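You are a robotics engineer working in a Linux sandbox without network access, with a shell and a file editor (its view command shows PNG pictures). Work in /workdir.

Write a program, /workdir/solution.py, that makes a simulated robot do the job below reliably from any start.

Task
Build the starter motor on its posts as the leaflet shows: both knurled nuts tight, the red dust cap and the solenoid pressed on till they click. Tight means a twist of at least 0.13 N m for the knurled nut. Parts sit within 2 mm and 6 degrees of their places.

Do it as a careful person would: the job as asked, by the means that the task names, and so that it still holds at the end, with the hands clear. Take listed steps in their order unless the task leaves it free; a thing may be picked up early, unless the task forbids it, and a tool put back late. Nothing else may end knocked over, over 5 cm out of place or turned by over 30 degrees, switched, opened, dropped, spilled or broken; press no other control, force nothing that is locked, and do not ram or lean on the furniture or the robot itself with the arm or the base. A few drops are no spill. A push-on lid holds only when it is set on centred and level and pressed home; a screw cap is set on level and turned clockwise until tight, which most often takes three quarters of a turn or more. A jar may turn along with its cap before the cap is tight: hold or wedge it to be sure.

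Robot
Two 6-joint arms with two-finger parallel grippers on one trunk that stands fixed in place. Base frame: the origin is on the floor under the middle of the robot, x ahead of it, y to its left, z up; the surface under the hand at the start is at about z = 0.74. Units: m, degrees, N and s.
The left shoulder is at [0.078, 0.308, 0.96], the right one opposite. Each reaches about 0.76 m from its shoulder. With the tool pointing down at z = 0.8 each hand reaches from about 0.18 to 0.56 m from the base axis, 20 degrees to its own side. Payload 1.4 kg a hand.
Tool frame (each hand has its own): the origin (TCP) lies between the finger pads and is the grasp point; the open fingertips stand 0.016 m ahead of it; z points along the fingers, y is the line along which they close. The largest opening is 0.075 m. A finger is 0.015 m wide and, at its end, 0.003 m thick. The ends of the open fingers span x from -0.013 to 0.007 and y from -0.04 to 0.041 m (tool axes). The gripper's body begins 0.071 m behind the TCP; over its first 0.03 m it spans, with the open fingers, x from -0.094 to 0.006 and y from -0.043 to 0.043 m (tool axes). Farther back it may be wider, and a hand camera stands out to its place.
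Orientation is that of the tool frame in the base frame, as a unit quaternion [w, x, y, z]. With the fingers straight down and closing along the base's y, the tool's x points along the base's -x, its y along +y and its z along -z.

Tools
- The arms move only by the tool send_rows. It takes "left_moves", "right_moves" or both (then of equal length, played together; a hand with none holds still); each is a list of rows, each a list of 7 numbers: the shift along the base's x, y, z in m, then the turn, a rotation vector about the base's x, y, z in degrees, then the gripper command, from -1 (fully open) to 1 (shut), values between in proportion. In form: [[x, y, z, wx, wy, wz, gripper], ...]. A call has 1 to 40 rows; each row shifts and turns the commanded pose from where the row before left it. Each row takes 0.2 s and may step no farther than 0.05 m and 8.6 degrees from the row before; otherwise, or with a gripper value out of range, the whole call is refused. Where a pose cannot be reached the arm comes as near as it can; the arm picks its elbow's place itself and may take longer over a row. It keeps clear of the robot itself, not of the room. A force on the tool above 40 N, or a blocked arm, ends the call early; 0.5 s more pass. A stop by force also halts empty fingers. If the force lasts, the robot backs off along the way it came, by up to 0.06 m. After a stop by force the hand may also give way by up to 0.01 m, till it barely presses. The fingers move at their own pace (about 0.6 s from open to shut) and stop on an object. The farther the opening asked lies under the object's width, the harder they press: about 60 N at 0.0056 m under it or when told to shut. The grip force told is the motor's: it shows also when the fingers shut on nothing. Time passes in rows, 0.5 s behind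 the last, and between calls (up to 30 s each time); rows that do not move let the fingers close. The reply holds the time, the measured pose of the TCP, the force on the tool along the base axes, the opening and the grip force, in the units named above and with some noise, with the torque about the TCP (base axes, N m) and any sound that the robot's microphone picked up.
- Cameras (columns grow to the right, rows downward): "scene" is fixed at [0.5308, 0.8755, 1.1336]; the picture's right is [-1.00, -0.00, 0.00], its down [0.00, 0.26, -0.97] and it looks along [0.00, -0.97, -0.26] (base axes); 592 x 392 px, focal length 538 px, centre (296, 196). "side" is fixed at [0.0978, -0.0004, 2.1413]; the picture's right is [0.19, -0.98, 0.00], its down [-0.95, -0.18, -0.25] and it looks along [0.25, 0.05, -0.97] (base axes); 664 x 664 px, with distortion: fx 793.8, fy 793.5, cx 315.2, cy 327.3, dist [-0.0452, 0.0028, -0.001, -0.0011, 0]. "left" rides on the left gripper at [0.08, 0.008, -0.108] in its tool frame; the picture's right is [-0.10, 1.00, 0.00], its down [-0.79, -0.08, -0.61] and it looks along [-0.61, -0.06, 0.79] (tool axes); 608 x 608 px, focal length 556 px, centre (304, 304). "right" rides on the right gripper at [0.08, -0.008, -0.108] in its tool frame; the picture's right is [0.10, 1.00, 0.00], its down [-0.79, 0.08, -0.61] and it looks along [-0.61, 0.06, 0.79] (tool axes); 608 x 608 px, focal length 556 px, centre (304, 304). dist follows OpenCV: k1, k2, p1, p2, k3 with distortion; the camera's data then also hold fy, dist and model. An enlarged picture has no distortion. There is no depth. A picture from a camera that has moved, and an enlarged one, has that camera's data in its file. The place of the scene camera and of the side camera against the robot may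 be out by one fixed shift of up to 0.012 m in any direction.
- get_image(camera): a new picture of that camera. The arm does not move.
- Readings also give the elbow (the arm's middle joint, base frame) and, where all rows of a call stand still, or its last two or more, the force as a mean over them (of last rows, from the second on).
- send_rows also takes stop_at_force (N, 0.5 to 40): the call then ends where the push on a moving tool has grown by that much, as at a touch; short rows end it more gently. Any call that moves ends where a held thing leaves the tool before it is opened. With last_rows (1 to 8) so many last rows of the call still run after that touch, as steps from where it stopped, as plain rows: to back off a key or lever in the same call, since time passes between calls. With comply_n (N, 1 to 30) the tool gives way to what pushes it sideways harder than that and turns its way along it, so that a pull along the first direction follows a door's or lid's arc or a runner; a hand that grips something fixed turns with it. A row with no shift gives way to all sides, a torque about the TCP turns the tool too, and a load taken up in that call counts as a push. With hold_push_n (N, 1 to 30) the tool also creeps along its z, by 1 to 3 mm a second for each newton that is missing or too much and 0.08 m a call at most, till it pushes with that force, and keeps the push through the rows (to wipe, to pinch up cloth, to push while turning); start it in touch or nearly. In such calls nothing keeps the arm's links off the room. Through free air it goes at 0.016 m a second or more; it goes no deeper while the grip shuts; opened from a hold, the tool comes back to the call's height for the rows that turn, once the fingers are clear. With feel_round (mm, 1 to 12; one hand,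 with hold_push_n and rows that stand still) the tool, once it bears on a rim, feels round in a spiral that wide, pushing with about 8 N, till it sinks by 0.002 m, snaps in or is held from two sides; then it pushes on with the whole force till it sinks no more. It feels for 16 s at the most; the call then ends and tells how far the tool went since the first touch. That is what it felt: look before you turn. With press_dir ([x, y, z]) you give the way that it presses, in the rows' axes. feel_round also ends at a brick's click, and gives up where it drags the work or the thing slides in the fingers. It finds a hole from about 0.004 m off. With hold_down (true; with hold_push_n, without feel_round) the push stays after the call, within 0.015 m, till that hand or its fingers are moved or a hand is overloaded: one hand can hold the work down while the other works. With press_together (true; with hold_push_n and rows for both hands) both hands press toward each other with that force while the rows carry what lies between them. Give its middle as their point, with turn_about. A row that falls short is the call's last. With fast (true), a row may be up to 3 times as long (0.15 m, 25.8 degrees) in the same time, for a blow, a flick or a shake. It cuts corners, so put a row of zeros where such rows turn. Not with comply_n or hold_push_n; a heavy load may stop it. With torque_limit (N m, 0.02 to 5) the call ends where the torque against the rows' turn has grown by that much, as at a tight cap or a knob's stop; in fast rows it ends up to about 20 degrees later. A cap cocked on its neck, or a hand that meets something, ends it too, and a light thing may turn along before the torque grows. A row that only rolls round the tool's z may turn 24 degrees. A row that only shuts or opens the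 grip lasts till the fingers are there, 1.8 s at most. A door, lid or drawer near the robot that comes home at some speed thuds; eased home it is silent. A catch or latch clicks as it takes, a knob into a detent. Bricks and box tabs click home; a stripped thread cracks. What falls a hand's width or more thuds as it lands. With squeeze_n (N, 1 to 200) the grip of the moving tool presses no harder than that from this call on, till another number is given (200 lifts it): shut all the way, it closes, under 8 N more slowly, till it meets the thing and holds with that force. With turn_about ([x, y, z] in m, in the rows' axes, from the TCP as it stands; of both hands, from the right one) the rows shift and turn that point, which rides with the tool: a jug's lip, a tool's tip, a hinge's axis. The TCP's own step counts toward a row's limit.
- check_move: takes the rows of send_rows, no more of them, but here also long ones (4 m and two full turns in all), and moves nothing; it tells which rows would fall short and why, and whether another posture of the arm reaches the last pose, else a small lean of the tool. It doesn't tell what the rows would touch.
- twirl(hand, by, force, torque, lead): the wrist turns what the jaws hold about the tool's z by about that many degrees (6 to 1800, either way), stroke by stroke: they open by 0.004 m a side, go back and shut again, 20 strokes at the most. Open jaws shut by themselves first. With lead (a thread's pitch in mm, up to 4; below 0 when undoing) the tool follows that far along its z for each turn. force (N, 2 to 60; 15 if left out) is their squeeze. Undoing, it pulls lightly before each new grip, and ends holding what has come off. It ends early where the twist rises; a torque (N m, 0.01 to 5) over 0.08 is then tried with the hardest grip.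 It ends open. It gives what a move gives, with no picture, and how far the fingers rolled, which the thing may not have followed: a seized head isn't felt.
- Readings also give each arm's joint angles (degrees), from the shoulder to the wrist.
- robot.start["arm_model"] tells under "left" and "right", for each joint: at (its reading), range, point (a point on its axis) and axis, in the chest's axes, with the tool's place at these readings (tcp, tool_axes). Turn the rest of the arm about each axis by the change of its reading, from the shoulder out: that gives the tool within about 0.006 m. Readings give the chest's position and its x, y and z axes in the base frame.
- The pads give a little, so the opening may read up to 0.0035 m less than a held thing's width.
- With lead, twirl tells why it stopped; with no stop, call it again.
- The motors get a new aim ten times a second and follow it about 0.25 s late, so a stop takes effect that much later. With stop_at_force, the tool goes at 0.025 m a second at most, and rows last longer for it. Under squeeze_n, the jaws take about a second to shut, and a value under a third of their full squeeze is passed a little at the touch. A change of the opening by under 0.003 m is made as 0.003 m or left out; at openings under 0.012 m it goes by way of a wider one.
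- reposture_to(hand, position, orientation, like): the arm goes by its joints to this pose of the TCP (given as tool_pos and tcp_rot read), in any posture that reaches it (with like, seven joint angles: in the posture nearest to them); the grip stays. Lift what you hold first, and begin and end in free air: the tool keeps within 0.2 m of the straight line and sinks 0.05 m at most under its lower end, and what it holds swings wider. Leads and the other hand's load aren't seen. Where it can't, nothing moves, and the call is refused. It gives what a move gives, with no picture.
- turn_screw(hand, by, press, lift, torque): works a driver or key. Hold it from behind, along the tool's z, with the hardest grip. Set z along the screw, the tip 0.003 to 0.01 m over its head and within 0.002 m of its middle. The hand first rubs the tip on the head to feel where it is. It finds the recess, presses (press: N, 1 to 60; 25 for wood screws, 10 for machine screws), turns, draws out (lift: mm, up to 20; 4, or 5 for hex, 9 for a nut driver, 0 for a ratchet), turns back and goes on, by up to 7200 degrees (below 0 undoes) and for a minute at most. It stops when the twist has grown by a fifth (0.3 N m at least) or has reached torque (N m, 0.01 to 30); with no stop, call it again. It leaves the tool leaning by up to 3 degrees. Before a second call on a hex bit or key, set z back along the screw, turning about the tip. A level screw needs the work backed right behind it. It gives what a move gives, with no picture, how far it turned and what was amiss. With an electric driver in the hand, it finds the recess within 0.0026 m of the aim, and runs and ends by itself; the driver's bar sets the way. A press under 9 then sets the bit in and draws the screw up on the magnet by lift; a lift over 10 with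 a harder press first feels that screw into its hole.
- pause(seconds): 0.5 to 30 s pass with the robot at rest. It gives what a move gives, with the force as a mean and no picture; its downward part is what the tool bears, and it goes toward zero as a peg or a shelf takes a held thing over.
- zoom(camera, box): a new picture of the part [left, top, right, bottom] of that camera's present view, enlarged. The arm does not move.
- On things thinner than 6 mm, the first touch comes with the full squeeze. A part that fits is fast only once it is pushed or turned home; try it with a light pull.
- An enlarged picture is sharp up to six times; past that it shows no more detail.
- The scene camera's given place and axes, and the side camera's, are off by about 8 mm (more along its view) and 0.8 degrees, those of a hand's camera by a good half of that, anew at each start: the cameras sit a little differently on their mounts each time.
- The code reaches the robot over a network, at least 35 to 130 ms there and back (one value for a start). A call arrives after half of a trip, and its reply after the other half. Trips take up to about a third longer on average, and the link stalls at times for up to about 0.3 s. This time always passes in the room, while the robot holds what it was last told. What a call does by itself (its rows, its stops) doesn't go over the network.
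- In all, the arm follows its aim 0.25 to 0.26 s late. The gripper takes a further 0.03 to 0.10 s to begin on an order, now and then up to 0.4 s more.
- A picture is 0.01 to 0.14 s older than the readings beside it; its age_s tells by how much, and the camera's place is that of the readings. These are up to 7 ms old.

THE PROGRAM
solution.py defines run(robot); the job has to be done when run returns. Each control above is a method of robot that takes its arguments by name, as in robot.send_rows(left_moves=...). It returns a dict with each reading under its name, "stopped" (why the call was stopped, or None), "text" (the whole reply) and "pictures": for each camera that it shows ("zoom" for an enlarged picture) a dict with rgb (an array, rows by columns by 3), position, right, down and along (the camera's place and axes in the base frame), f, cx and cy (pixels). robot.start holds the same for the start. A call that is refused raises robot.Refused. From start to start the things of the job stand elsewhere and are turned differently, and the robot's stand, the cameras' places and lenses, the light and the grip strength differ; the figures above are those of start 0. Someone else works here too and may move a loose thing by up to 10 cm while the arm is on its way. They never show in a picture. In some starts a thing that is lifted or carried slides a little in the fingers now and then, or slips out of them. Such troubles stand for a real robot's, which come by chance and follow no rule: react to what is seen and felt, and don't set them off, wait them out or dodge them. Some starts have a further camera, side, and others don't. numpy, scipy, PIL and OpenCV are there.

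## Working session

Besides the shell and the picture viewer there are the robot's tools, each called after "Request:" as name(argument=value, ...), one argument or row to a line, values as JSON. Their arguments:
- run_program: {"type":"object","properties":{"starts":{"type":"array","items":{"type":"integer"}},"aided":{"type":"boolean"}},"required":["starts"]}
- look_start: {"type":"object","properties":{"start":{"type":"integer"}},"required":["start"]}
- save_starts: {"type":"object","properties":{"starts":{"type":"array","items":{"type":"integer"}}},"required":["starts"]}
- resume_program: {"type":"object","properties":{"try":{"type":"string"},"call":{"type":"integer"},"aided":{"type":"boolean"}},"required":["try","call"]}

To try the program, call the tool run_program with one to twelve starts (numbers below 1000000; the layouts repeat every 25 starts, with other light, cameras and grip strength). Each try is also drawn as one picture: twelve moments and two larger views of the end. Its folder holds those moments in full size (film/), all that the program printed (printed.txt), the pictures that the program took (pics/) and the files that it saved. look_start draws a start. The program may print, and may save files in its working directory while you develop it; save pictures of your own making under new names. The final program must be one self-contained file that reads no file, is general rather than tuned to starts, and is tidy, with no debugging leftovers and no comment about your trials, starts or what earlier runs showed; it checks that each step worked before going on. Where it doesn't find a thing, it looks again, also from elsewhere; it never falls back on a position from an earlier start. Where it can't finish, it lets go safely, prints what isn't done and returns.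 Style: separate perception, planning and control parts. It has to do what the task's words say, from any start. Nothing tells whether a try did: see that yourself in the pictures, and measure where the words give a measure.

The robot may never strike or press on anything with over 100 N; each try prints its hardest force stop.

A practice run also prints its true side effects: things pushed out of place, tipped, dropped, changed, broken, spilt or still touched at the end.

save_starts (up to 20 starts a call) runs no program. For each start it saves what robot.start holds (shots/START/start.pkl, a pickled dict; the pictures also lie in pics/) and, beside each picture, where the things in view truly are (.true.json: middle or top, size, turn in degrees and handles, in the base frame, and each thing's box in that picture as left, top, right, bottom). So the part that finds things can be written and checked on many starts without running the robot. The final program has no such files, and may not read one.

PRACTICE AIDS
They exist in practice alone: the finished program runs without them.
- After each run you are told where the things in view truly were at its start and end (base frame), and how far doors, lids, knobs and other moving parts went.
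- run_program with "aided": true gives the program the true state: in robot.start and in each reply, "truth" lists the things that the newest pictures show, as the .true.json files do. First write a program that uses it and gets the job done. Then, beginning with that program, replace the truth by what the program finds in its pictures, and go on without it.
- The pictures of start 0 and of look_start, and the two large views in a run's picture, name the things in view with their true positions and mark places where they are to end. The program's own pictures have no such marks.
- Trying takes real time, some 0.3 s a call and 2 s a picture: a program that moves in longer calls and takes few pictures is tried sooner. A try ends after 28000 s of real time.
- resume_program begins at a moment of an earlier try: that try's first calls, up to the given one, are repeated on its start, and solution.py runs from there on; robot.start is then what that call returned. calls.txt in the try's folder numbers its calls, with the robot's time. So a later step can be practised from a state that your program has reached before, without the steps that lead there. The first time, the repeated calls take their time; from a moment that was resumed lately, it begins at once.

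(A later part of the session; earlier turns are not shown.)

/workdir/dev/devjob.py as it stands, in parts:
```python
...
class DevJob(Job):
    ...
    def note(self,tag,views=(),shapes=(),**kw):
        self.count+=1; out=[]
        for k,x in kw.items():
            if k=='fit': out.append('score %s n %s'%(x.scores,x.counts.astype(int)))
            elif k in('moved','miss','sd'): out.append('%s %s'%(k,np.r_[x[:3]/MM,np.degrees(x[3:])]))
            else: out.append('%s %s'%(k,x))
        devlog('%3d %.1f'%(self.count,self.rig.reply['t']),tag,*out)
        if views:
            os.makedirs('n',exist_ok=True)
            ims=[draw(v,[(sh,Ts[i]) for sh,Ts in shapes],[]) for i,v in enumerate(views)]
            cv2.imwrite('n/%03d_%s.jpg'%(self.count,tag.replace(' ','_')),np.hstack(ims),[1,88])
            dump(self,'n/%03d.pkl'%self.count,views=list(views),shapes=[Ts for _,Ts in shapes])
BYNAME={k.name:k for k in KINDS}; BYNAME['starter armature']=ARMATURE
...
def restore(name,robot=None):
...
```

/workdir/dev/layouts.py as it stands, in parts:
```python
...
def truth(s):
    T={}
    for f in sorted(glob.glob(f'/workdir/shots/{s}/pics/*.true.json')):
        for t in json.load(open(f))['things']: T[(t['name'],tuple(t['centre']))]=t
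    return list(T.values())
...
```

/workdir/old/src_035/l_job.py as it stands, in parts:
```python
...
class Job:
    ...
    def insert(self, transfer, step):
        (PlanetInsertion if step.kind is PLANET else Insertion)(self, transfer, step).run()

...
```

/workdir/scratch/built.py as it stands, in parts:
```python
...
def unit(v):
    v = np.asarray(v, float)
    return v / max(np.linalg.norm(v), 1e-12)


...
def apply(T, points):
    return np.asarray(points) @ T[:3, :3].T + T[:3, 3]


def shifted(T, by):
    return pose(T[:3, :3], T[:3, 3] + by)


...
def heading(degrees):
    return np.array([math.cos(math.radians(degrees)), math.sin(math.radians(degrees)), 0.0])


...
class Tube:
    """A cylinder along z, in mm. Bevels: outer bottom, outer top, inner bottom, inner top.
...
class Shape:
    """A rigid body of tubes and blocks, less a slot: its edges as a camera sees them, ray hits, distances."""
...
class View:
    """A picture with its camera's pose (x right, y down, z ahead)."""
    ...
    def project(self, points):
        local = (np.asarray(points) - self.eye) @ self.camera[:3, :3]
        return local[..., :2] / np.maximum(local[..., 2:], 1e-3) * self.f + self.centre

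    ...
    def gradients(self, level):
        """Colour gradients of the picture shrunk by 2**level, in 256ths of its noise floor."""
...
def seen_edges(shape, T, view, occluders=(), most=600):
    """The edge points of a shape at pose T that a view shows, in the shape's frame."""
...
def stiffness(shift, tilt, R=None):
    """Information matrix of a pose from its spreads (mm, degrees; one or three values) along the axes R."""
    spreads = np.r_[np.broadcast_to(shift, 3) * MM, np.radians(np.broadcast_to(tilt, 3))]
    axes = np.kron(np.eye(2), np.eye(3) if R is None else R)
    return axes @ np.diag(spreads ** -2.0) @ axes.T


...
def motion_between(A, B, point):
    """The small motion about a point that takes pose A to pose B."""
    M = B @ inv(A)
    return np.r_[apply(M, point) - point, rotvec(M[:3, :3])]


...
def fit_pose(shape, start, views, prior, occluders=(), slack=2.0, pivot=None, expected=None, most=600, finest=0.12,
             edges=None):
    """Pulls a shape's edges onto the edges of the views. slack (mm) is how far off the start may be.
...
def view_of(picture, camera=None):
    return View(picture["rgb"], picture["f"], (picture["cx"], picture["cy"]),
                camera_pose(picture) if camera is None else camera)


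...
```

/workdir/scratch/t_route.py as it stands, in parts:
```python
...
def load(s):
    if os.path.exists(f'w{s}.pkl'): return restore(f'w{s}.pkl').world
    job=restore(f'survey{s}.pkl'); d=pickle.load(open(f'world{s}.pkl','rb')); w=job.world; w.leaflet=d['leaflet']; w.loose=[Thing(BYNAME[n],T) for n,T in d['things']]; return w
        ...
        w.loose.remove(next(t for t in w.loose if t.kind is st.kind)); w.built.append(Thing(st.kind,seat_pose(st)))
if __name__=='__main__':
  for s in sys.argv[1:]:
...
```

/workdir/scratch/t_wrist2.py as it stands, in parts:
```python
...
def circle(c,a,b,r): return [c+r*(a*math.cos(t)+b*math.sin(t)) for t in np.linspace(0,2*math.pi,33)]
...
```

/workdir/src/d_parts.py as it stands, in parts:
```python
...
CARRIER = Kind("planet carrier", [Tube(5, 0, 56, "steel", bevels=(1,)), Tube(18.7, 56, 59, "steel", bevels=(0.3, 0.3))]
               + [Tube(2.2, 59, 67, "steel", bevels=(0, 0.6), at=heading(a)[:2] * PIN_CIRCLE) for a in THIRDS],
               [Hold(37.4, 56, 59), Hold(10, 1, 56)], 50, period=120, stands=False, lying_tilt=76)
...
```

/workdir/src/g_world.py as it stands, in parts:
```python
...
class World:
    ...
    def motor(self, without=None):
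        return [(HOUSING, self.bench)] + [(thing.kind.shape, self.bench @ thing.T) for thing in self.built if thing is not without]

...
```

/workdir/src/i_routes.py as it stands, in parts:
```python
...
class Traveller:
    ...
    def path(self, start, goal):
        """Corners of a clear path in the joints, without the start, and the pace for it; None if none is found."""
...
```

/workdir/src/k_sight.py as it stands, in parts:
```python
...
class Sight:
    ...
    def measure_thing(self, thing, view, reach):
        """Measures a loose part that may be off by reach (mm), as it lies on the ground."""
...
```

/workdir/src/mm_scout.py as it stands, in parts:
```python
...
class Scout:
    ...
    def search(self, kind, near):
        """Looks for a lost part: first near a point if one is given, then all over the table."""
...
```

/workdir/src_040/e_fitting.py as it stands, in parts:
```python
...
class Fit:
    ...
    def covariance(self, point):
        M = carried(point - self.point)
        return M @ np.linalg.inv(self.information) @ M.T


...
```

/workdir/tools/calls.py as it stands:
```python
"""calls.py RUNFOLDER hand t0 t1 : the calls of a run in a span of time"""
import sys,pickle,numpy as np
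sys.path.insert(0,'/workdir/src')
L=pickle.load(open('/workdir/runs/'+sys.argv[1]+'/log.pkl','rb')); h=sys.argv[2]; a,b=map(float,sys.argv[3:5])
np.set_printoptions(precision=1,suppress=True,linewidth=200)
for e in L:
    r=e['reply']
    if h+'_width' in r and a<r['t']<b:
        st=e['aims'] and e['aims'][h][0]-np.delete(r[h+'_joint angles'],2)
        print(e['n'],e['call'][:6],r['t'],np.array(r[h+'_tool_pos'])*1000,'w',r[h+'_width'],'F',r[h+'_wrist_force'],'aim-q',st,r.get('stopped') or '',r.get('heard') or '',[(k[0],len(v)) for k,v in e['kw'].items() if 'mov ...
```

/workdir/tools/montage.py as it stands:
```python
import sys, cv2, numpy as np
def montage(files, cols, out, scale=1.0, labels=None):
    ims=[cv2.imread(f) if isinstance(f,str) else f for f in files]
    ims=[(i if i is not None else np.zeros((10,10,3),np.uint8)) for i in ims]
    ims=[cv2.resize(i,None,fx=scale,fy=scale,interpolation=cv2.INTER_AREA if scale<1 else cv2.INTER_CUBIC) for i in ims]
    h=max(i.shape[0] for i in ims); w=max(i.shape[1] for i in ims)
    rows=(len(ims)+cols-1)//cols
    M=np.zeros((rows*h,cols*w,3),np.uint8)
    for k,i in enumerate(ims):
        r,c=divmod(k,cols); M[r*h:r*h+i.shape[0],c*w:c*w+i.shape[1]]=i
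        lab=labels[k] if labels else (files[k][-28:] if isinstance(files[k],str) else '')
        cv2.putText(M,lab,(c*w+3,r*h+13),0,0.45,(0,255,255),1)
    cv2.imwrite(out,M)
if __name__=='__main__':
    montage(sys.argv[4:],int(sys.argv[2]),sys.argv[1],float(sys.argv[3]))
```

View /workdir/scratch/v1.png

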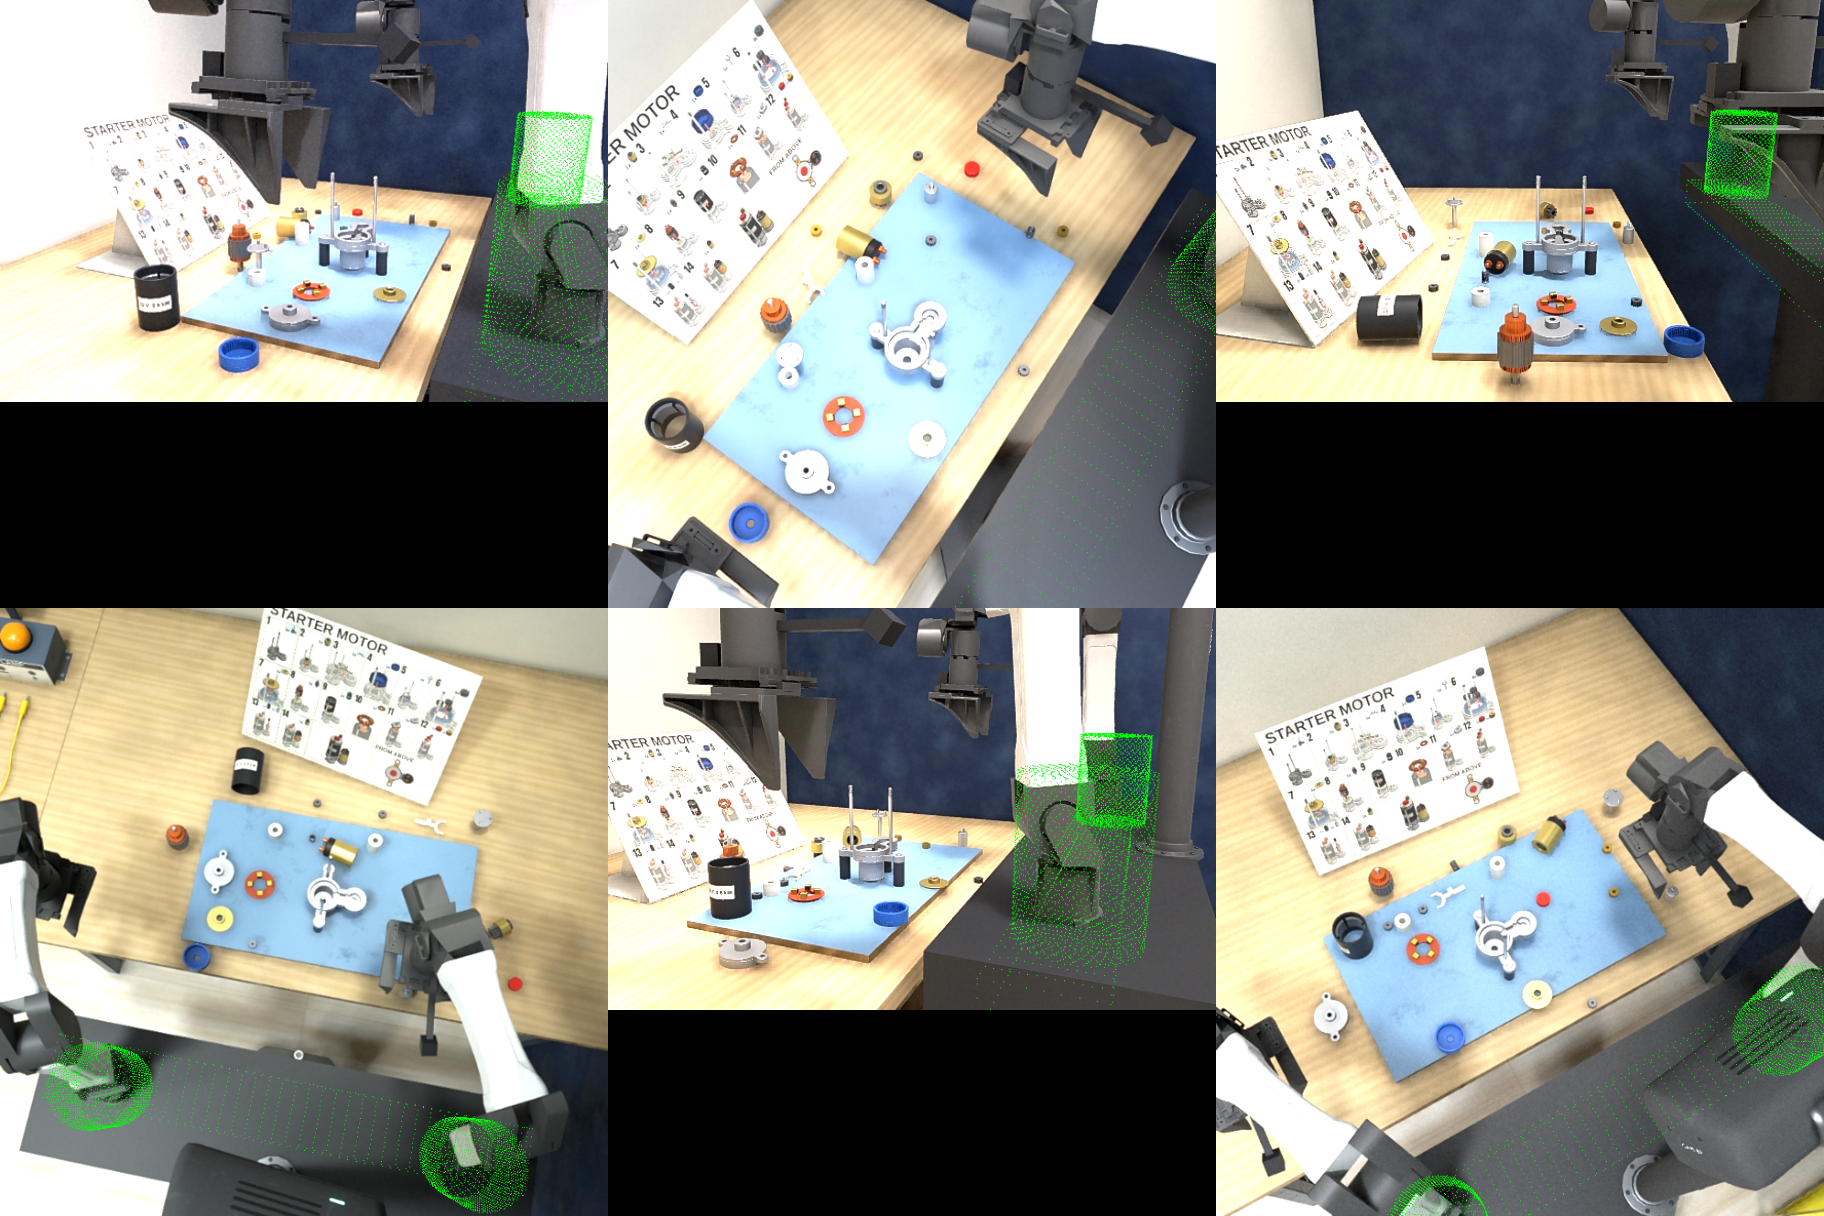

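```bash
cd /workdir && cat > scratch/t_48.py <<'EOF'
import sys,pickle
sys.path.insert(0,'/workdir/dev')
from devjob import *
import cv2
ims=[]
for s in (18,0,5):
    st=pickle.load(open(f'/workdir/shots/{s}/start.pkl','rb'))
    for cam in st['pictures']:
        if cam in('left','right'): continue
        v=view_of(st['pictures'][cam])
        im=np.ascontiguousarray(np.clip(v.rgb*1.6,0,255).astype(np.uint8))
        for x,z,col in ((.139,.87,(255,0,0)),(.139,.80,(255,255,0)),(.13,.838,(0,255,0))):
          for u in v.project(np.array([[x,y,z] for y in np.arange(-.42,.4201,.01)])): cv2.circle(im,tuple(np.round(u).astype(int).tolist()),1,col,-1)
        ims.append(cv2.resize(im,(608,int(608*im.shape[0]/im.shape[1]))))
        ims[-1]=np.vstack([ims[-1],np.zeros((608-ims[-1].shape[0],608,3),np.uint8)])
cv2.imwrite('scratch/v1.png',np.vstack([np.hstack(ims[:3]),np.hstack(ims[3:6])])[...,::-1])
EOF
python3 scratch/t_48.py; grep -n "fixtures\|MOUNT\b" src/*.py | cut -c1-170
```

```text
src/g_world.py:7:MOUNT = Shape([box(20, 130, -420, 420, 780, 838, "black")]
src/g_world.py:35:    def fixtures(self):
src/g_world.py:109:        return self.motor(without) + [thing.body for thing in self.loose if thing is not without] + self.fixtures
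src/h_grasps.py:164:        self.world, self.thing, self.others = world, thing, Obstacles(world.bodies(without=thing) + [(MOUNT, np.eye(4))])
src/i_routes.py:155:        self.obstacles = Obstacles(world.bodies() + [(MOUNT, np.eye(4))])
src/k_sight.py:131:        occluders = self.loads() + [thing.body for thing in world.loose] + world.fixtures
```

View /workdir/scratch/v1.png

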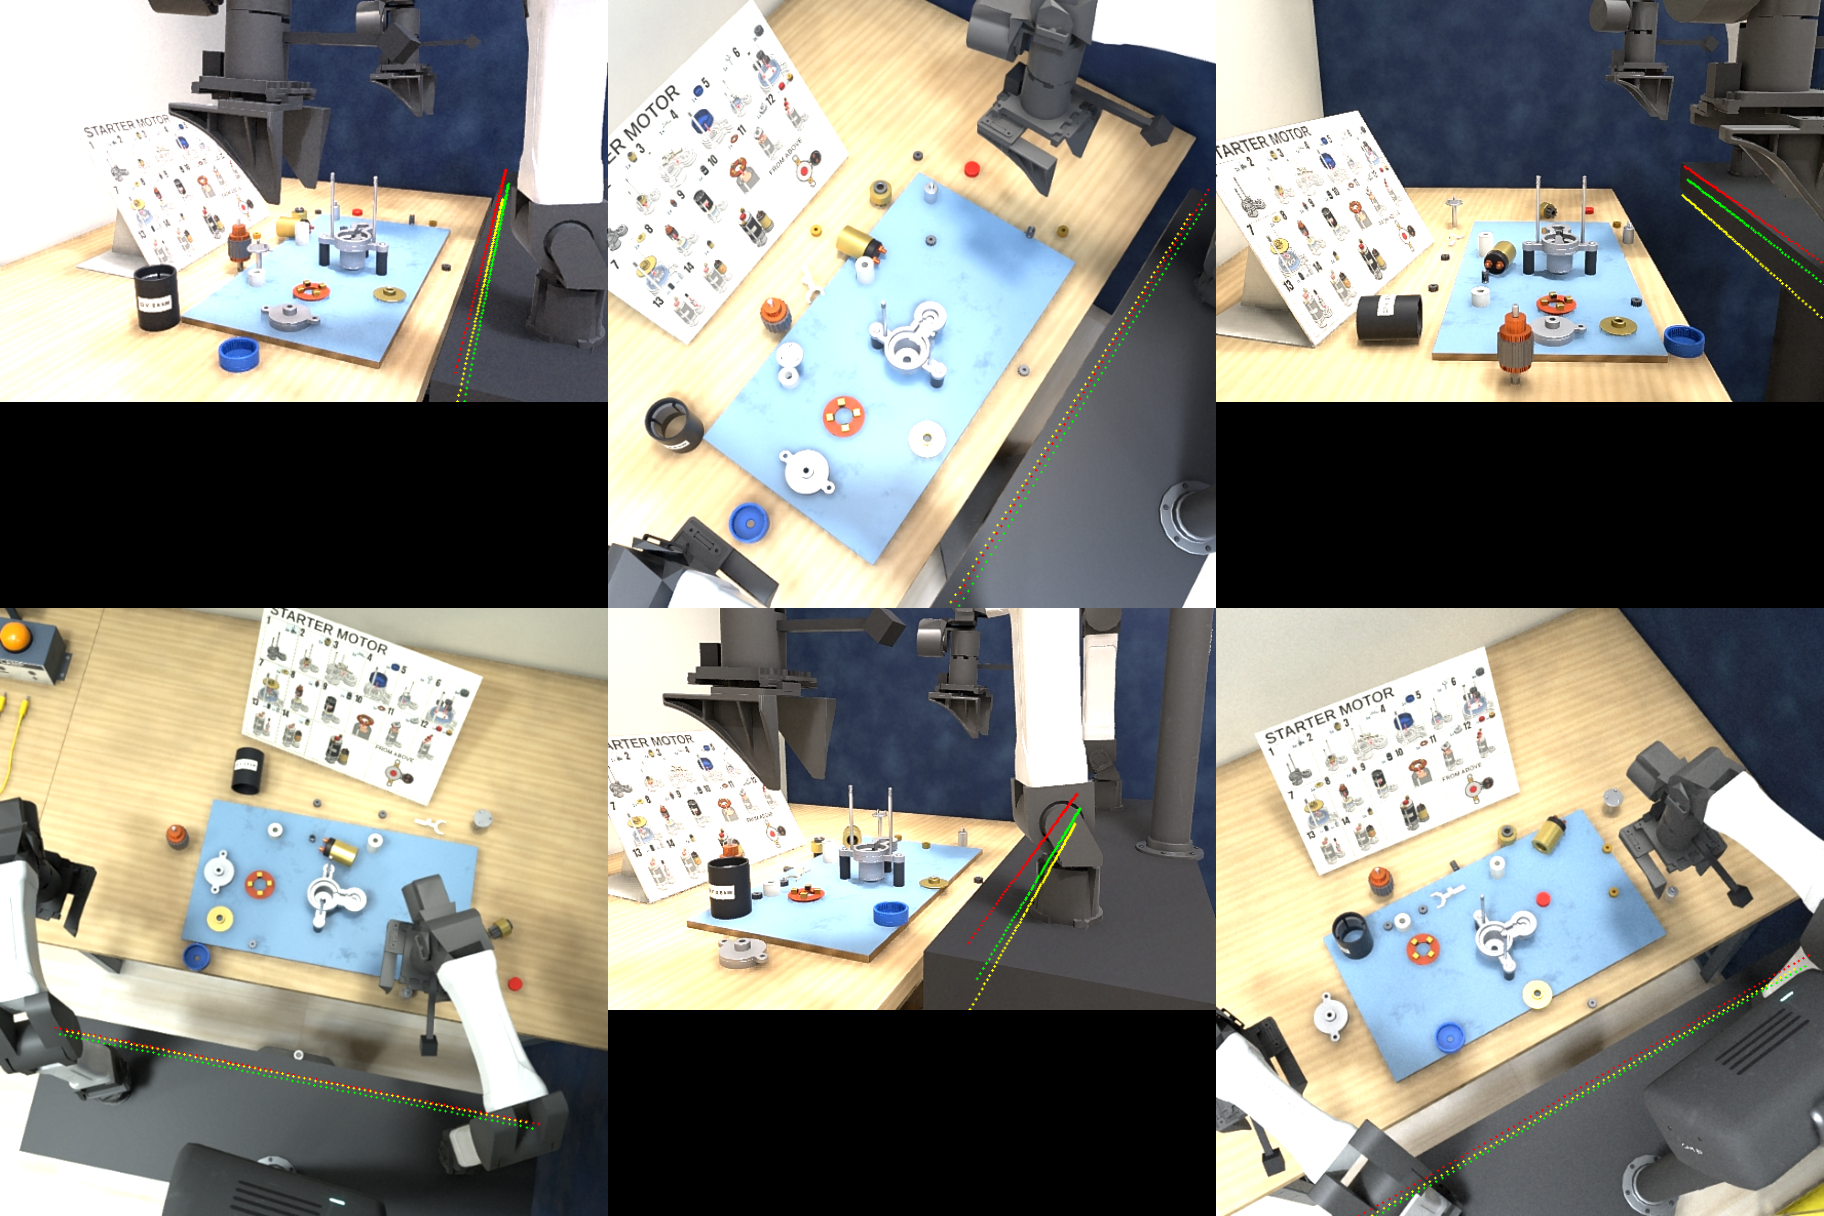

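```bash
cd /workdir && cat > scratch/t_43.py <<'EOF'
import sys,pickle
sys.path.insert(0,'/workdir/dev')
from devjob import *
import layouts
job=restore('/workdir/runs/041_start43/s3.pkl')
tr=layouts.truth(18)
for t in job.world.loose:
    best=min(tr,key=lambda d:np.linalg.norm(np.array(d['centre'])-t.middle))
    print(t.kind.name,best['name'],(t.middle-best['centre'])/MM)
j=restore('/workdir/runs/041_start43/n/123.pkl')
v=j.saved['views'][0]; T=j.saved['shapes'][0][0]
th=[t for t in j.world.loose if t.kind is CARRIER][0]
print('before',th.middle/MM,'seen',apply(T,CARRIER.shape.middle)/MM,'eye',v.eye/MM, 'line',unit(th.middle-v.eye))
print('doubt sd',np.sqrt(np.diag(v.doubt))*np.r_[[1e3]*3,[57.3]*3])
fit=j.sight.measure_thing(th,v,10)
print(fit.scores,apply(fit.T,CARRIER.shape.middle)/MM,apply(fit.seen_at[0],CARRIER.shape.middle)/MM)
print(np.sqrt(np.diag(fit.covariance(th.middle)))*np.r_[[1e3]*3,[57.3]*3])
EOF
python3 scratch/t_43.py; python3 tools/calls.py 041_start43 left 360 371 | cut -c1-220; sed -n 95,200p src/e_fitting.py
```

```text
field frame field frame [ 2.679  8.576 -0.085]
armature starter armature [ 2.535  7.31  -0.085]
brush plate brush plate [ 2.448  7.21  -0.085]
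solenoid knurled nut [-84.87    0.395  26.851]
end bracket end bracket [ 2.132  6.695 -0.085]
gear cover plate gear cover plate [1.44  5.691 0.415]
solenoid plunger solenoid plunger [4.305 7.114 0.415]
planet carrier planet carrier [2.54  7.705 0.415]
knurled nut knurled nut [ 4.047  4.903 -0.085]
knurled nut knurled nut [ 3.959  7.989 -0.085]
planet gear planet gear [ 5.171  7.152 -0.085]
planet gear planet gear [ 3.184  7.19  -0.085]
planet gear planet gear [ 3.222  7.434 -0.085]
return spring return spring [ 3.385  6.057 -0.785]
dust cap planet gear [-86.441 -21.454   1.915]
before [509.54  113.705 785.415] seen [506.067 116.378 785.518] eye [390.828 181.355 836.829] line [ 0.813 -0.463 -0.352]
doubt sd [1.233 0.792 0.825 0.165 0.159 0.161]
[0.59] [506.422 116.223 785.403] [506.048 116.399 785.528]
[1.363 0.905 0.539 0.349 0.363 0.916]
190 send_r 361.9 [502.8 116.4 834.3] w 0.0558 F [0.9, -1.0, 2.8] aim-q [-0.1  0.8  0.5 -1.2 -0.3  0.2]   [('l', 23)]
192 send_r 363.8 [498.8 119.1 808.5] w 0.0558 F [0.4, -1.2, 1.4] aim-q [-0.1  0.7  0.4 -1.  -0.1  0.3]   [('l', 4)]
193 send_r 365.0 [498.8 119.2 805.3] w 0.0558 F [-0.6, 0.4, 2.7] aim-q [-0.1  0.7  0.4 -1.  -0.1  0.3]   [('l', 3)]
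194 send_r 367.7 [499.5 118.5 806.4] w 0.0 F [-0.8, -0.4, 0.7] aim-q [ 0.   0.4 -0.1 -0.3  0.1  0.1]   [('l', 2)]
195 send_r 369.1 [499.6 118.6 806.4] w 0.0554 F [-0.1, 0.9, 1.1] aim-q [ 0.   0.4 -0.1 -0.3  0.1  0.1]   [('l', 2)]
196 send_r 370.4 [499.9 118.7 834. ] w 0.0554 F [3.3, -1.7, -3.4] aim-q [ 0.  -0.7 -0.2  0.2  0.1  0.1]   [('l', 3)]


def carried(offset):
    """Turns a small motion (shift, turn) about one point into the same motion about the point offset from it."""
    M = np.eye(6)
    M[:3, 3:] = np.cross(offset, np.eye(3))
    return M


def nudged(T, motion, point):
    return shifted(turned_about(T, rot(motion[3:]), point), motion[:3])


def motion_between(A, B, point):
    """The small motion about a point that takes pose A to pose B."""
    M = B @ inv(A)
    return np.r_[apply(M, point) - point, rotvec(M[:3, :3])]


class Fit:
    """A fitted pose, the share of its edges that each view bears out, and its information about a point."""

    def __init__(self, T, scores, counts, information, point, seen_at):
        self.T, self.scores, self.counts = T, np.array(scores), np.array(counts)
        self.information, self.point, self.seen_at = information, point, seen_at
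        self.count = self.counts.sum()
        self.score = self.scores @ self.counts / max(self.count, 1)

    def covariance(self, point):
        M = carried(point - self.point)
        return M @ np.linalg.inv(self.information) @ M.T


def view_doubt(view, shape, point):
    """Covariance of where a view puts a shape that no number of edges makes smaller."""
    ray = point - view.eye
    M = carried(point - view.doubt_point)
    doubt = M @ view.doubt @ M.T + np.diag([EDGE_BIAS ** 2] * 3 + [(EDGE_BIAS / shape.radius) ** 2] * 3)
    doubt[:3, :3] += np.outer(ray, ray) * (1.5 * EDGE_BIAS / shape.radius) ** 2
    return doubt


def match_edges(view, T, edges, spread):
    """For each edge point: the picture's nearest edge, how distinct that is, the search width and a weight."""
    points, tangents, rough, contour = edges
    world, pixels, normals, _ = project_edges(view, T, points, tangents)
    size = view.pixel_size(world.mean(0))
    width = np.hypot(max(spread / size, 1.0), rough / size)
    offsets, distinct = view.find_edges(pixels, normals, width)
    return pixels + normals * offsets[:, None], distinct, width, np.where(contour, 1.0, 0.6)


def fit_pose(shape, start, views, prior, occluders=(), slack=2.0, pivot=None, expected=None, most=600, finest=0.12,
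             edges=None):
    """Pulls a shape's edges onto the edges of the views. slack (mm) is how far off the start may be.

    prior is the information matrix about the pose expected (the start if left out), for shifts of the pivot
    (in the shape's frame) and turns about it. Each view may see the shape a little off, as its doubt allows."""
    pivot = shape.middle if pivot is None else pivot
    expected = start if expected is None else expected
    T, information, offsets = start, prior, np.zeros((len(views), 6))
    scores, counts = np.zeros(len(views)), np.zeros(len(views))
    finest = max(finest * MM, min(view.pixel_size(apply(T, shape.middle)) for view in views))
    stages = max(int(math.log(finest / (slack * MM)) / math.log(0.62) + 0.6), 0)
    spreads = [slack * MM * 0.62 ** k for k in range(stages)] + [finest] * 2
    M = carried(T[:3, :3] @ (pivot - shape.middle))
    doubts = [M @ view_doubt(view, shape, apply(T, shape.middle)) @ M.T for view in views]
    given, edges = edges, [edges] * len(views)
    for stage, spread in enumerate(spreads):
        seen_at = [nudged(T, offset, apply(T, pivot)) for offset in offsets]
        if given is None and (stage % 3 == 0 or stage == len(spreads) - 1):
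            edges = [seen_edges(shape, at, view, occluders, most) for view, at in zip(views, seen_at)]
        matches = {k: match_edges(view, seen_at[k], edges[k], spread)
                   for k, view in enumerate(views) if len(edges[k][0]) > 3}
        for _ in range(2):
            centre = apply(T, pivot)
            information, pull = prior.copy(), -prior @ motion_between(expected, T, apply(expected, pivot))
            terms, scores[:], counts[:] = {}, 0, 0
            for k, (targets, distinct, width, weight) in matches.items():
                world, pixels, normals, rates = project_edges(views[k], nudged(T, offsets[k], centre), *edges[k][:2])
                residual = ((targets - pixels) * normals).sum(1)
                J = np.c_[rates, np.cross(world - centre, rates)]
                w = distinct * weight / (1 + (residual / width) ** 2) ** 1.5 / (2 * width) ** 2
                H = (J.T * w) @ J
                K = np.linalg.inv(np.eye(6) + H @ doubts[k])
                terms[k] = K @ H, K @ (J.T @ (w * residual) + H @ offsets[k])
                information, pull = information + terms[k][0], pull + terms[k][1]
                borne = np.minimum(distinct * 1.5, 1) / (1 + (residual / width / 1.5) ** 4)
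                scores[k], counts[k] = borne @ weight / weight.sum(), len(weight)
            step = np.linalg.solve(information, pull)
            T = nudged(T, step, centre)
            for k, (H, b) in terms.items():
                offsets[k] = doubts[k] @ (b - H @ step)
    centre = apply(T, pivot)
    return Fit(T, scores, counts, information, centre, [nudged(T, offset, centre) for offset in offsets])


@functools.lru_cache(16)
def orientation_maps(view, level):
    """For each of eight edge directions, how well each pixel of the shrunk picture shows an edge that way, in hundredths."""
    g = view.gradients(level) / np.float32(256)
    gx, gy = cv2.split(g[..., :3]), cv2.split(g[..., 3:])
    xx, xy, yy = (sum(a * b for a, b in zip(*pair)) for pair in ((gx, gx), (gx, gy), (gy, gy)))
    maps = []
    for a in np.arange(8) * np.pi / 8:
        across = xx * math.cos(a) ** 2 + xy * math.sin(2 * a) + yy * math.sin(a) ** 2
```

```bash
cd /workdir && cat > scratch/t_43b.py <<'EOF'
import sys,pickle
sys.path.insert(0,'/workdir/dev')
from devjob import *
j=restore('/workdir/runs/041_start43/n/123.pkl')
v=j.saved['views'][0]; T=j.saved['shapes'][0][0]
th=[t for t in j.world.loose if t.kind is CARRIER][0]
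def crop(T):
    x0,y0,x1,y1=210,0,410,190; k=4
    im=cv2.resize(v.rgb[y0:y1,x0:x1,::-1],None,fx=k,fy=k,interpolation=cv2.INTER_CUBIC).copy()
    if T is not None:
        P=seen_edges(CARRIER.shape,T,v,[],most=700)[0]
        for u in (v.project(apply(T,P))-[x0,y0])*k: cv2.circle(im,(int((u[0]-.5)*16),int((u[1]-.5)*16)),14,(0,255,0),-1,cv2.LINE_AA,4)
    return im
line=unit(th.middle-v.eye)
fits=[]
for d in (-4,0,2,4,6,8):
    S=shifted(T,unit(apply(T,EZ*.058)-v.eye)*d*MM)
    v.doubt=np.zeros((6,6))
    f=fit_pose(CARRIER.shape,S,[v],stiffness(.05,1),[],.6,pivot=EZ*.058,most=900); print(d,f.scores,motion_between(T,f.seen_at[0],apply(T,EZ*.058))[:3]/MM); fits.append(f)
cv2.imwrite('scratch/v1.png',np.hstack([crop(T),crop(fits[3].seen_at[0])]))
EOF
python3 scratch/t_43b.py; grep -h -B1 "locate" runs/04[01]_start*/notes.txt | grep -A1 "carrier" | grep locate | cut -c1-150
```

```text
-4 [0.57] [-3.29  1.89  0.72]
0 [0.58] [-0.1   0.05  0.05]
2 [0.57] [ 1.57 -0.87 -0.32]
4 [0.55] [ 3.34 -1.87 -0.76]
6 [0.51] [ 5.02 -2.8  -1.14]
8 [0.5] [ 6.68 -3.74 -1.5 ]
 99 295.3 locate score [0.49] n [347] moved [-2.44  1.98 -0.41 -0.48 -0.48 -0.19] paint 0.92
113 360.3 locate score [0.75] n [210] moved [-1.2   0.14  0.38 -0.17  0.46 -0.53] paint 0.91
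118 390.8 locate score [0.47] n [328] moved [ 1.41 -3.88 -0.23  9.08 -7.02  1.53] paint 0.91
101 300.2 locate score [0.53] n [358] moved [-2.4  -1.    0.04  0.98 -0.8  -0.12] paint 0.92
114 356.5 locate score [0.63] n [429] moved [ 0.7   0.69  0.04  0.33  0.73 -0.4 ] paint 0.92
100 261.6 locate score [0.59] n [432] moved [-0.08 -0.05  0.17  0.56  0.73 -0.57] paint 0.92
104 327.1 locate score [0.55] n [361] moved [ -4.23   0.25  -1.18  -0.2   -0.12 111.29] paint 0.87
107 334.1 locate score [0.53] n [366] moved [ 1.79  0.95 -0.3  -1.02 -0.25  5.3 ] paint 0.87
120 413.8 locate score [0.59] n [426] moved [ 0.15 -0.65  0.14 -0.18 -0.59 -0.83] paint 0.92
132 494.6 locate score [0.47] n [364] moved [-1.58 -3.13  0.05 -0.27 -0.79 -0.34] paint 0.84
122 369.7 locate score [0.54] n [354] moved [-1.83  0.29 -0.18 -0.86  0.95  2.65] paint 0.87
101 320.9 locate score [0.52] n [356] moved [-3.91 -1.85 -0.02 -0.28 -1.12 12.34] paint 0.83
104 328.1 locate score [0.55] n [354] moved [  0.79  -0.44  -0.07  -0.9   -0.6  109.71] paint 0.9
107 341.5 locate score [0.27] n [375] moved [-8.67  1.11 -0.63 -6.36  0.41 71.61] paint 0.49
114 375.3 locate score [0.49] n [365] moved [-4.12  0.96  0.04 -0.08 -0.79  0.87] paint 0.88
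110 329.4 locate score [0.57] n [360] moved [-0.99  0.3   0.18  0.34 -0.46 -0.61] paint 0.89
159 487.8 locate score [0.49] n [305] moved [-0.17  0.03  0.22 -1.19 -0.95 -0.32] paint 0.91
116 307.0 locate score [0.27] n [356] moved [-5.55 -5.82 -0.37  2.1  -0.09 -3.57] paint 0.56
128 347.0 locate score [0.57] n [326] moved [-0.41 -4.28 -0.42 -9.25  6.46  0.88] paint 0.9
105 290.0 locate score [0.56] n [365] moved [-2.61 -1.59  0.12  1.41 -0.98 -0.78] paint 0.91
141 391.2 locate score [0.59] n [347] moved [-2.54 -0.41  0.01  0.6  -0.07 -1.1 ] paint 0.83
105 312.8 locate score [0.52] n [358] moved [-0.16  0.96 -0.11  0.07 -0.53  0.37] paint 0.89
119 360.7 locate score [0.61] n [427] moved [-0.54 -0.08  0.25  0.16  0.54 -0.13] paint 0.92
 95 243.2 locate score [0.58] n [428] moved [ 1.23  0.59  0.14  0.71 -0.04 -0.53] paint 0.92
123 361.9 locate score [0.6] n [351] moved [-3.11  2.5  -0.02 -0.61  0.12  0.19] paint 0.91
128 379.2 locate score [0.18] n [407] moved [ 0.98 -3.97  0.28  0.32  0.04 36.56] paint 0.03
113 326.3 locate score [0.47] n [356] moved [-4.46 -0.55 -0.46  0.05 -0.67  0.39] paint 0.9
109 314.3 locate score [0.58] n [360] moved [-0.74  0.15 -0.26  0.34 -1.08 -0.3 ] paint 0.85
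```

View /workdir/scratch/v1.png

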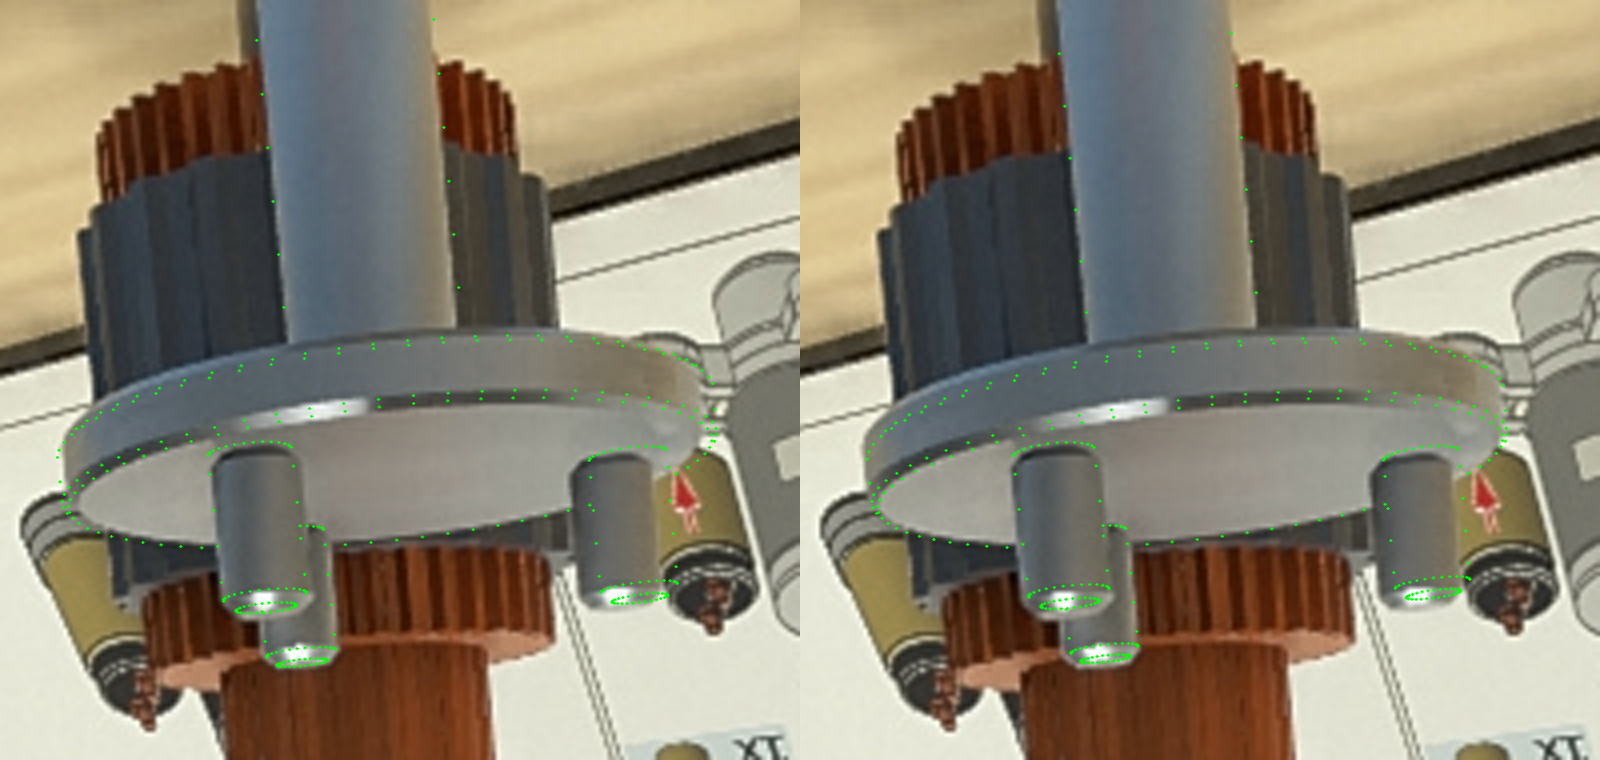

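```bash
cd /workdir && cat > scratch/t_bias.py <<'EOF'
import sys,re,glob,collections
sys.path.insert(0,'/workdir/dev')
from devjob import *
S=collections.defaultdict(lambda: collections.defaultdict(list))
for f in sorted(sum((glob.glob(f'/workdir/runs/{r}_start*/notes.txt') for r in sys.argv[1:]),[])):
    kind=None; first=False
    for l in open(f):
        m=re.search(r'== kind (.*?) hand',l)
        if m: kind=m.group(1); first=True
        m=re.match(r' *(\d+) \S+ (locate|load|after) score \[([^\]]*)\].*moved \[([^\]]*)\]',l)
        if m:
            sc=np.array(m.group(3).split(),float); S[kind][m.group(2)].append(sc[sc>0].mean() if (sc>0).any() else 0)
            if m.group(2)=='locate' and sc[0]>.45:
                d=pickle.load(open(f.replace('notes.txt','n/%03d.pkl'%int(m.group(1))),'rb')); v=d['views'][0]; T=d['shapes'][0][0]
                line=unit(apply(T,BYNAME[kind].shape.middle)-v.eye); mv=np.array(m.group(4).split(),float)[:3]
                if abs(line[2])<.75: S[kind]['bias'].append(mv@line)
for k,d in S.items(): print('%-18s'%k,*('%s %.2f (%d)'%(t,np.median(d[t]),len(d[t])) for t in('locate','load','after') if d[t]),'bias %.2f sd %.2f (%d)'%(np.median(d['bias']),np.std(d['bias']),len(d['bias'])) if d['bias'] else '')
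EOF
python3 scratch/t_bias.py 040 041 2>&1 | grep -v Warn; sed -n 1,75p src/c_solids.py | head -100
```

```text
pinion drive       locate 0.69 (37) load 0.77 (51) after 0.80 (23) bias 0.33 sd 1.00 (21)
shift fork         locate 0.80 (35) load 0.78 (69) after 0.77 (22) bias 0.97 sd 1.01 (16)
ring gear          locate 0.76 (22) load 0.68 (40) after 0.71 (21) bias 1.66 sd 0.00 (1)
planet carrier     locate 0.55 (28) load 0.59 (43) after 0.65 (19) bias -2.22 sd 1.31 (17)
planet gear        locate 0.83 (104) load 0.70 (731) after 0.69 (51) bias -0.40 sd 1.21 (9)
gear cover plate   locate 0.80 (13) load 0.78 (30) after 0.80 (13) bias 0.65 sd 0.97 (9)
armature           locate 0.72 (15) load 0.70 (29) after 0.71 (13) bias -0.96 sd 1.98 (7)
field frame        locate 0.81 (30) load 0.80 (96) after 0.81 (17) bias 0.71 sd 1.84 (14)
brush plate        locate 0.72 (18) load 0.66 (54) after 0.73 (13) bias 0.01 sd 1.05 (7)
end bracket        locate 0.79 (14) load 0.75 (31) after 0.76 (20) bias 0.46 sd 0.88 (7)
dust cap           locate 0.85 (14) load 0.80 (31) after 0.84 (12) bias 1.15 sd 1.31 (6)
knurled nut        locate 0.83 (24) load 0.77 (50) after 0.83 (24) bias 0.31 sd 1.03 (21)
solenoid plunger   locate 0.81 (12) load 0.72 (24) after 0.75 (12) bias 0.61 sd 0.49 (4)
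return spring      locate 0.76 (16) load 0.63 (26) after 0.70 (10) bias 1.29 sd 0.80 (8)
solenoid           locate 0.80 (24) load 0.74 (48) after 0.76 (10) bias 0.57 sd 0.88 (9)
from a_geometry import *
from scipy.spatial import ConvexHull

SKIN = 0.06 * MM
PATCH_POINTS = 24


class Tube:
    """A cylinder along z, in mm. Bevels: outer bottom, outer top, inner bottom, inner top.

    notch is the (heading, half angle) of a sector that shows no edges; rough is how uneven the wall is."""

    def __init__(self, r, z0, z1, paint, bore=0.0, bevels=(), at=(0.0, 0.0), rough=0.0, notch=(0, 0), outline=True):
        self.r, self.z0, self.z1, self.bore = r * MM, z0 * MM, z1 * MM, bore * MM
        self.bevels = [b * MM for b in (tuple(bevels) + (0.0,) * 4)[:4]]
        self.at, self.paint, self.rough, self.outline = np.array(at) * MM, paint, rough * MM, outline
        self.notch = notch

    def placed(self, T):
        """A copy at an upright pose."""
        other = copy.copy(self)
        other.at, other.z0, other.z1 = apply(T, [*self.at, 0])[:2], self.z0 + T[2, 3], self.z1 + T[2, 3]
        other.notch = self.notch[0] + yaw_of(T[:3, 0]), self.notch[1]
        return other

    def profile(self):
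        low, high, low_in, high_in = self.bevels
        r, bore, z0, z1 = self.r, self.bore, self.z0, self.z1
        corners = np.array([(bore + low_in, z0), (r - low, z0), (r, z0 + low), (r, z1 - high), (r - high, z1),
                            (bore + high_in, z1), (bore, z1 - high_in), (bore, z0 + low_in)])
        return corners[np.linalg.norm(corners - np.roll(corners, 1, 0), axis=1) > 1e-9]

    def edges(self):
        corners = self.profile()
        for before, (r, z), after in zip(np.roll(corners, 1, 0), corners, np.roll(corners, -1, 0)):
            if r > 0:
                count = int(np.clip(4 * math.sqrt(r / MM), 7, 22)) * 4
                a = (np.arange(count) + 0.5) * 2 * np.pi / count
                a = a[np.abs(wrap(np.degrees(a) - self.notch[0])) >= self.notch[1]]
                out = np.stack([np.cos(a), np.sin(a), 0 * a], 1)
                faces = [out * d[1] - EZ * d[0] for d in (unit((r, z) - before), unit(after - (r, z)))]
                rough = self.rough if r > (self.r + self.bore) / 2 else 0.0
                yield out * r + [*self.at, z], np.cross(EZ, out), *faces, rough

    def cores(self):
        low, high, low_in, high_in = self.bevels
        hole = self.bore + SKIN if self.bore else 0.0
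        ends, inner = max(low, high), max(low_in, high_in)
        yield (*self.at, self.r - SKIN, hole, self.z0 + max(low, low_in) + SKIN, self.z1 - max(high, high_in) - SKIN)
        if ends or inner:
            yield (*self.at, self.r - ends - SKIN, hole + inner, self.z0 + SKIN, self.z1 - SKIN)

    def surface(self):
        corners = self.profile()
        for a, b in zip(corners, np.roll(corners, -1, 0)):
            for r, z in np.linspace(a, b, int(np.linalg.norm(b - a) / (4 * MM)) + 1, endpoint=False):
                if r > 0 and np.linalg.norm(b - a) > 1.5 * MM:
                    t = np.linspace(0, 2 * np.pi, int(r / (0.65 * MM)) + 4, endpoint=False)
                    yield np.stack([r * np.cos(t), r * np.sin(t), z + 0 * t], 1) + [*self.at, 0]


class Block:
    """A convex solid between two matching outlines, in mm."""

    def __init__(self, bottom, top, paint, outline=True):
        self.bottom, self.top = np.array(bottom, float) * MM, np.array(top, float) * MM
        self.paint, self.outline = paint, outline
        self.planes = np.unique(ConvexHull(np.vstack([self.bottom, self.top])).equations.round(7), axis=0)

    def placed(self, T):
        return Block(apply(T, self.bottom) / MM, apply(T, self.top) / MM, self.paint, self.outline)

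    def lines(self):
        yield from zip(self.bottom, np.roll(self.bottom, -1, 0))
        yield from zip(self.top, np.roll(self.top, -1, 0))
```

```bash
cd /workdir && cat > scratch/t_shape.py <<'EOF'
import sys,re,glob,collections,time
sys.path.insert(0,'/workdir/dev')
from devjob import *
def samples(name,tags,runs=('040','041'),least=.5):
    out=[]
    for f in sorted(sum((glob.glob(f'/workdir/runs/{r}_start*/notes.txt') for r in runs),[])):
        kind=None; seen=set()
        for l in open(f):
            m=re.search(r'== kind (.*?) hand',l)
            if m: kind=m.group(1)
            m=re.match(r' *(\d+) \S+ (locate|load|after) score \[([^\]]*)\]',l)
            if m and kind==name and m.group(2) in tags and m.group(2) not in seen:
                sc=np.array(m.group(3).split(),float)
                if sc.min()<least: continue
                seen.add(m.group(2))
                j=restore(f.replace('notes.txt','n/%03d.pkl'%int(m.group(1))))
                occ=j.world.motor() if m.group(2)!='locate' else []
                out.append((m.group(2),j.saved['views'],j.saved['shapes'][0][0],occ,j.world.bench))
    return out
def optimise(make,p,steps,data,rounds=3,pivot=None):
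    def value(p):
        sh=make(**p); tot=[]
        for tag,views,T,occ,_ in data:
            f=fit_pose(sh,T,views,stiffness(3,4),occ,.6,pivot,most=700); tot.append(f.score)
        return np.mean(tot)
    best=value(p); print('start',best,flush=True)
    for r in range(rounds):
        for k,s in steps.items():
            s=s*0.6**r
            for sign in (1,-1):
                moved=False
                while True:
                    q=dict(p); q[k]=round(q[k]+sign*s,3); v=value(q)
                    if v>best+2e-4: p,best,moved=q,v,True
                    else: break
                if moved: break
        print(r,round(best,4),p,flush=True)
    return p
if __name__=='__main__':
    View.gradients=functools.lru_cache(80)(View.gradients.__wrapped__)
    data=samples('planet carrier',('load','locate'))
    data=[d for d in data if d[0]=='load'][:10]+[d for d in data if d[0]=='locate'][:8]
    print(len(data))
    def make(rs,bs,z0,z1,rd,bd,rp,pc,top,bp):
        return Shape([Tube(rs,0,z0,'steel',bevels=(bs,)),Tube(rd,z0,z1,'steel',bevels=(bd,bd))]+[Tube(rp,z1,top,'steel',bevels=(0,bp),at=heading(a)[:2]*pc) for a in THIRDS])
    optimise(make,dict(rs=5,bs=1,z0=55.3,z1=59,rd=18.5,bd=.4,rp=2.45,pc=13.6,top=67,bp=.6),dict(z0=.25,rd=.15,rp=.1,pc=.15,z1=.25,top=.25,bp=.2,bd=.1,rs=.1,bs=.3),data,pivot=EZ*.058)
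EOF
time python3 scratch/t_shape.py
```

```text
18
start 0.638097908048122
0 0.7065 {'rs': 4.9, 'bs': 1.9, 'z0': 55.05, 'z1': 58.75, 'rd': 18.95, 'bd': 0.5, 'rp': 2.45, 'pc': 13.6, 'top': 67.25, 'bp': 0.6}
1 0.727 {'rs': 5.02, 'bs': 2.08, 'z0': 54.9, 'z1': 58.9, 'rd': 18.95, 'bd': 0.62, 'rp': 2.45, 'pc': 13.51, 'top': 67.25, 'bp': 0.6}
2 0.7292 {'rs': 5.02, 'bs': 2.188, 'z0': 54.9, 'z1': 58.9, 'rd': 18.95, 'bd': 0.62, 'rp': 2.414, 'pc': 13.456, 'top': 67.25, 'bp': 0.6}
real	0m21.227s
user	0m21.152s
sys	0m0.212s
```

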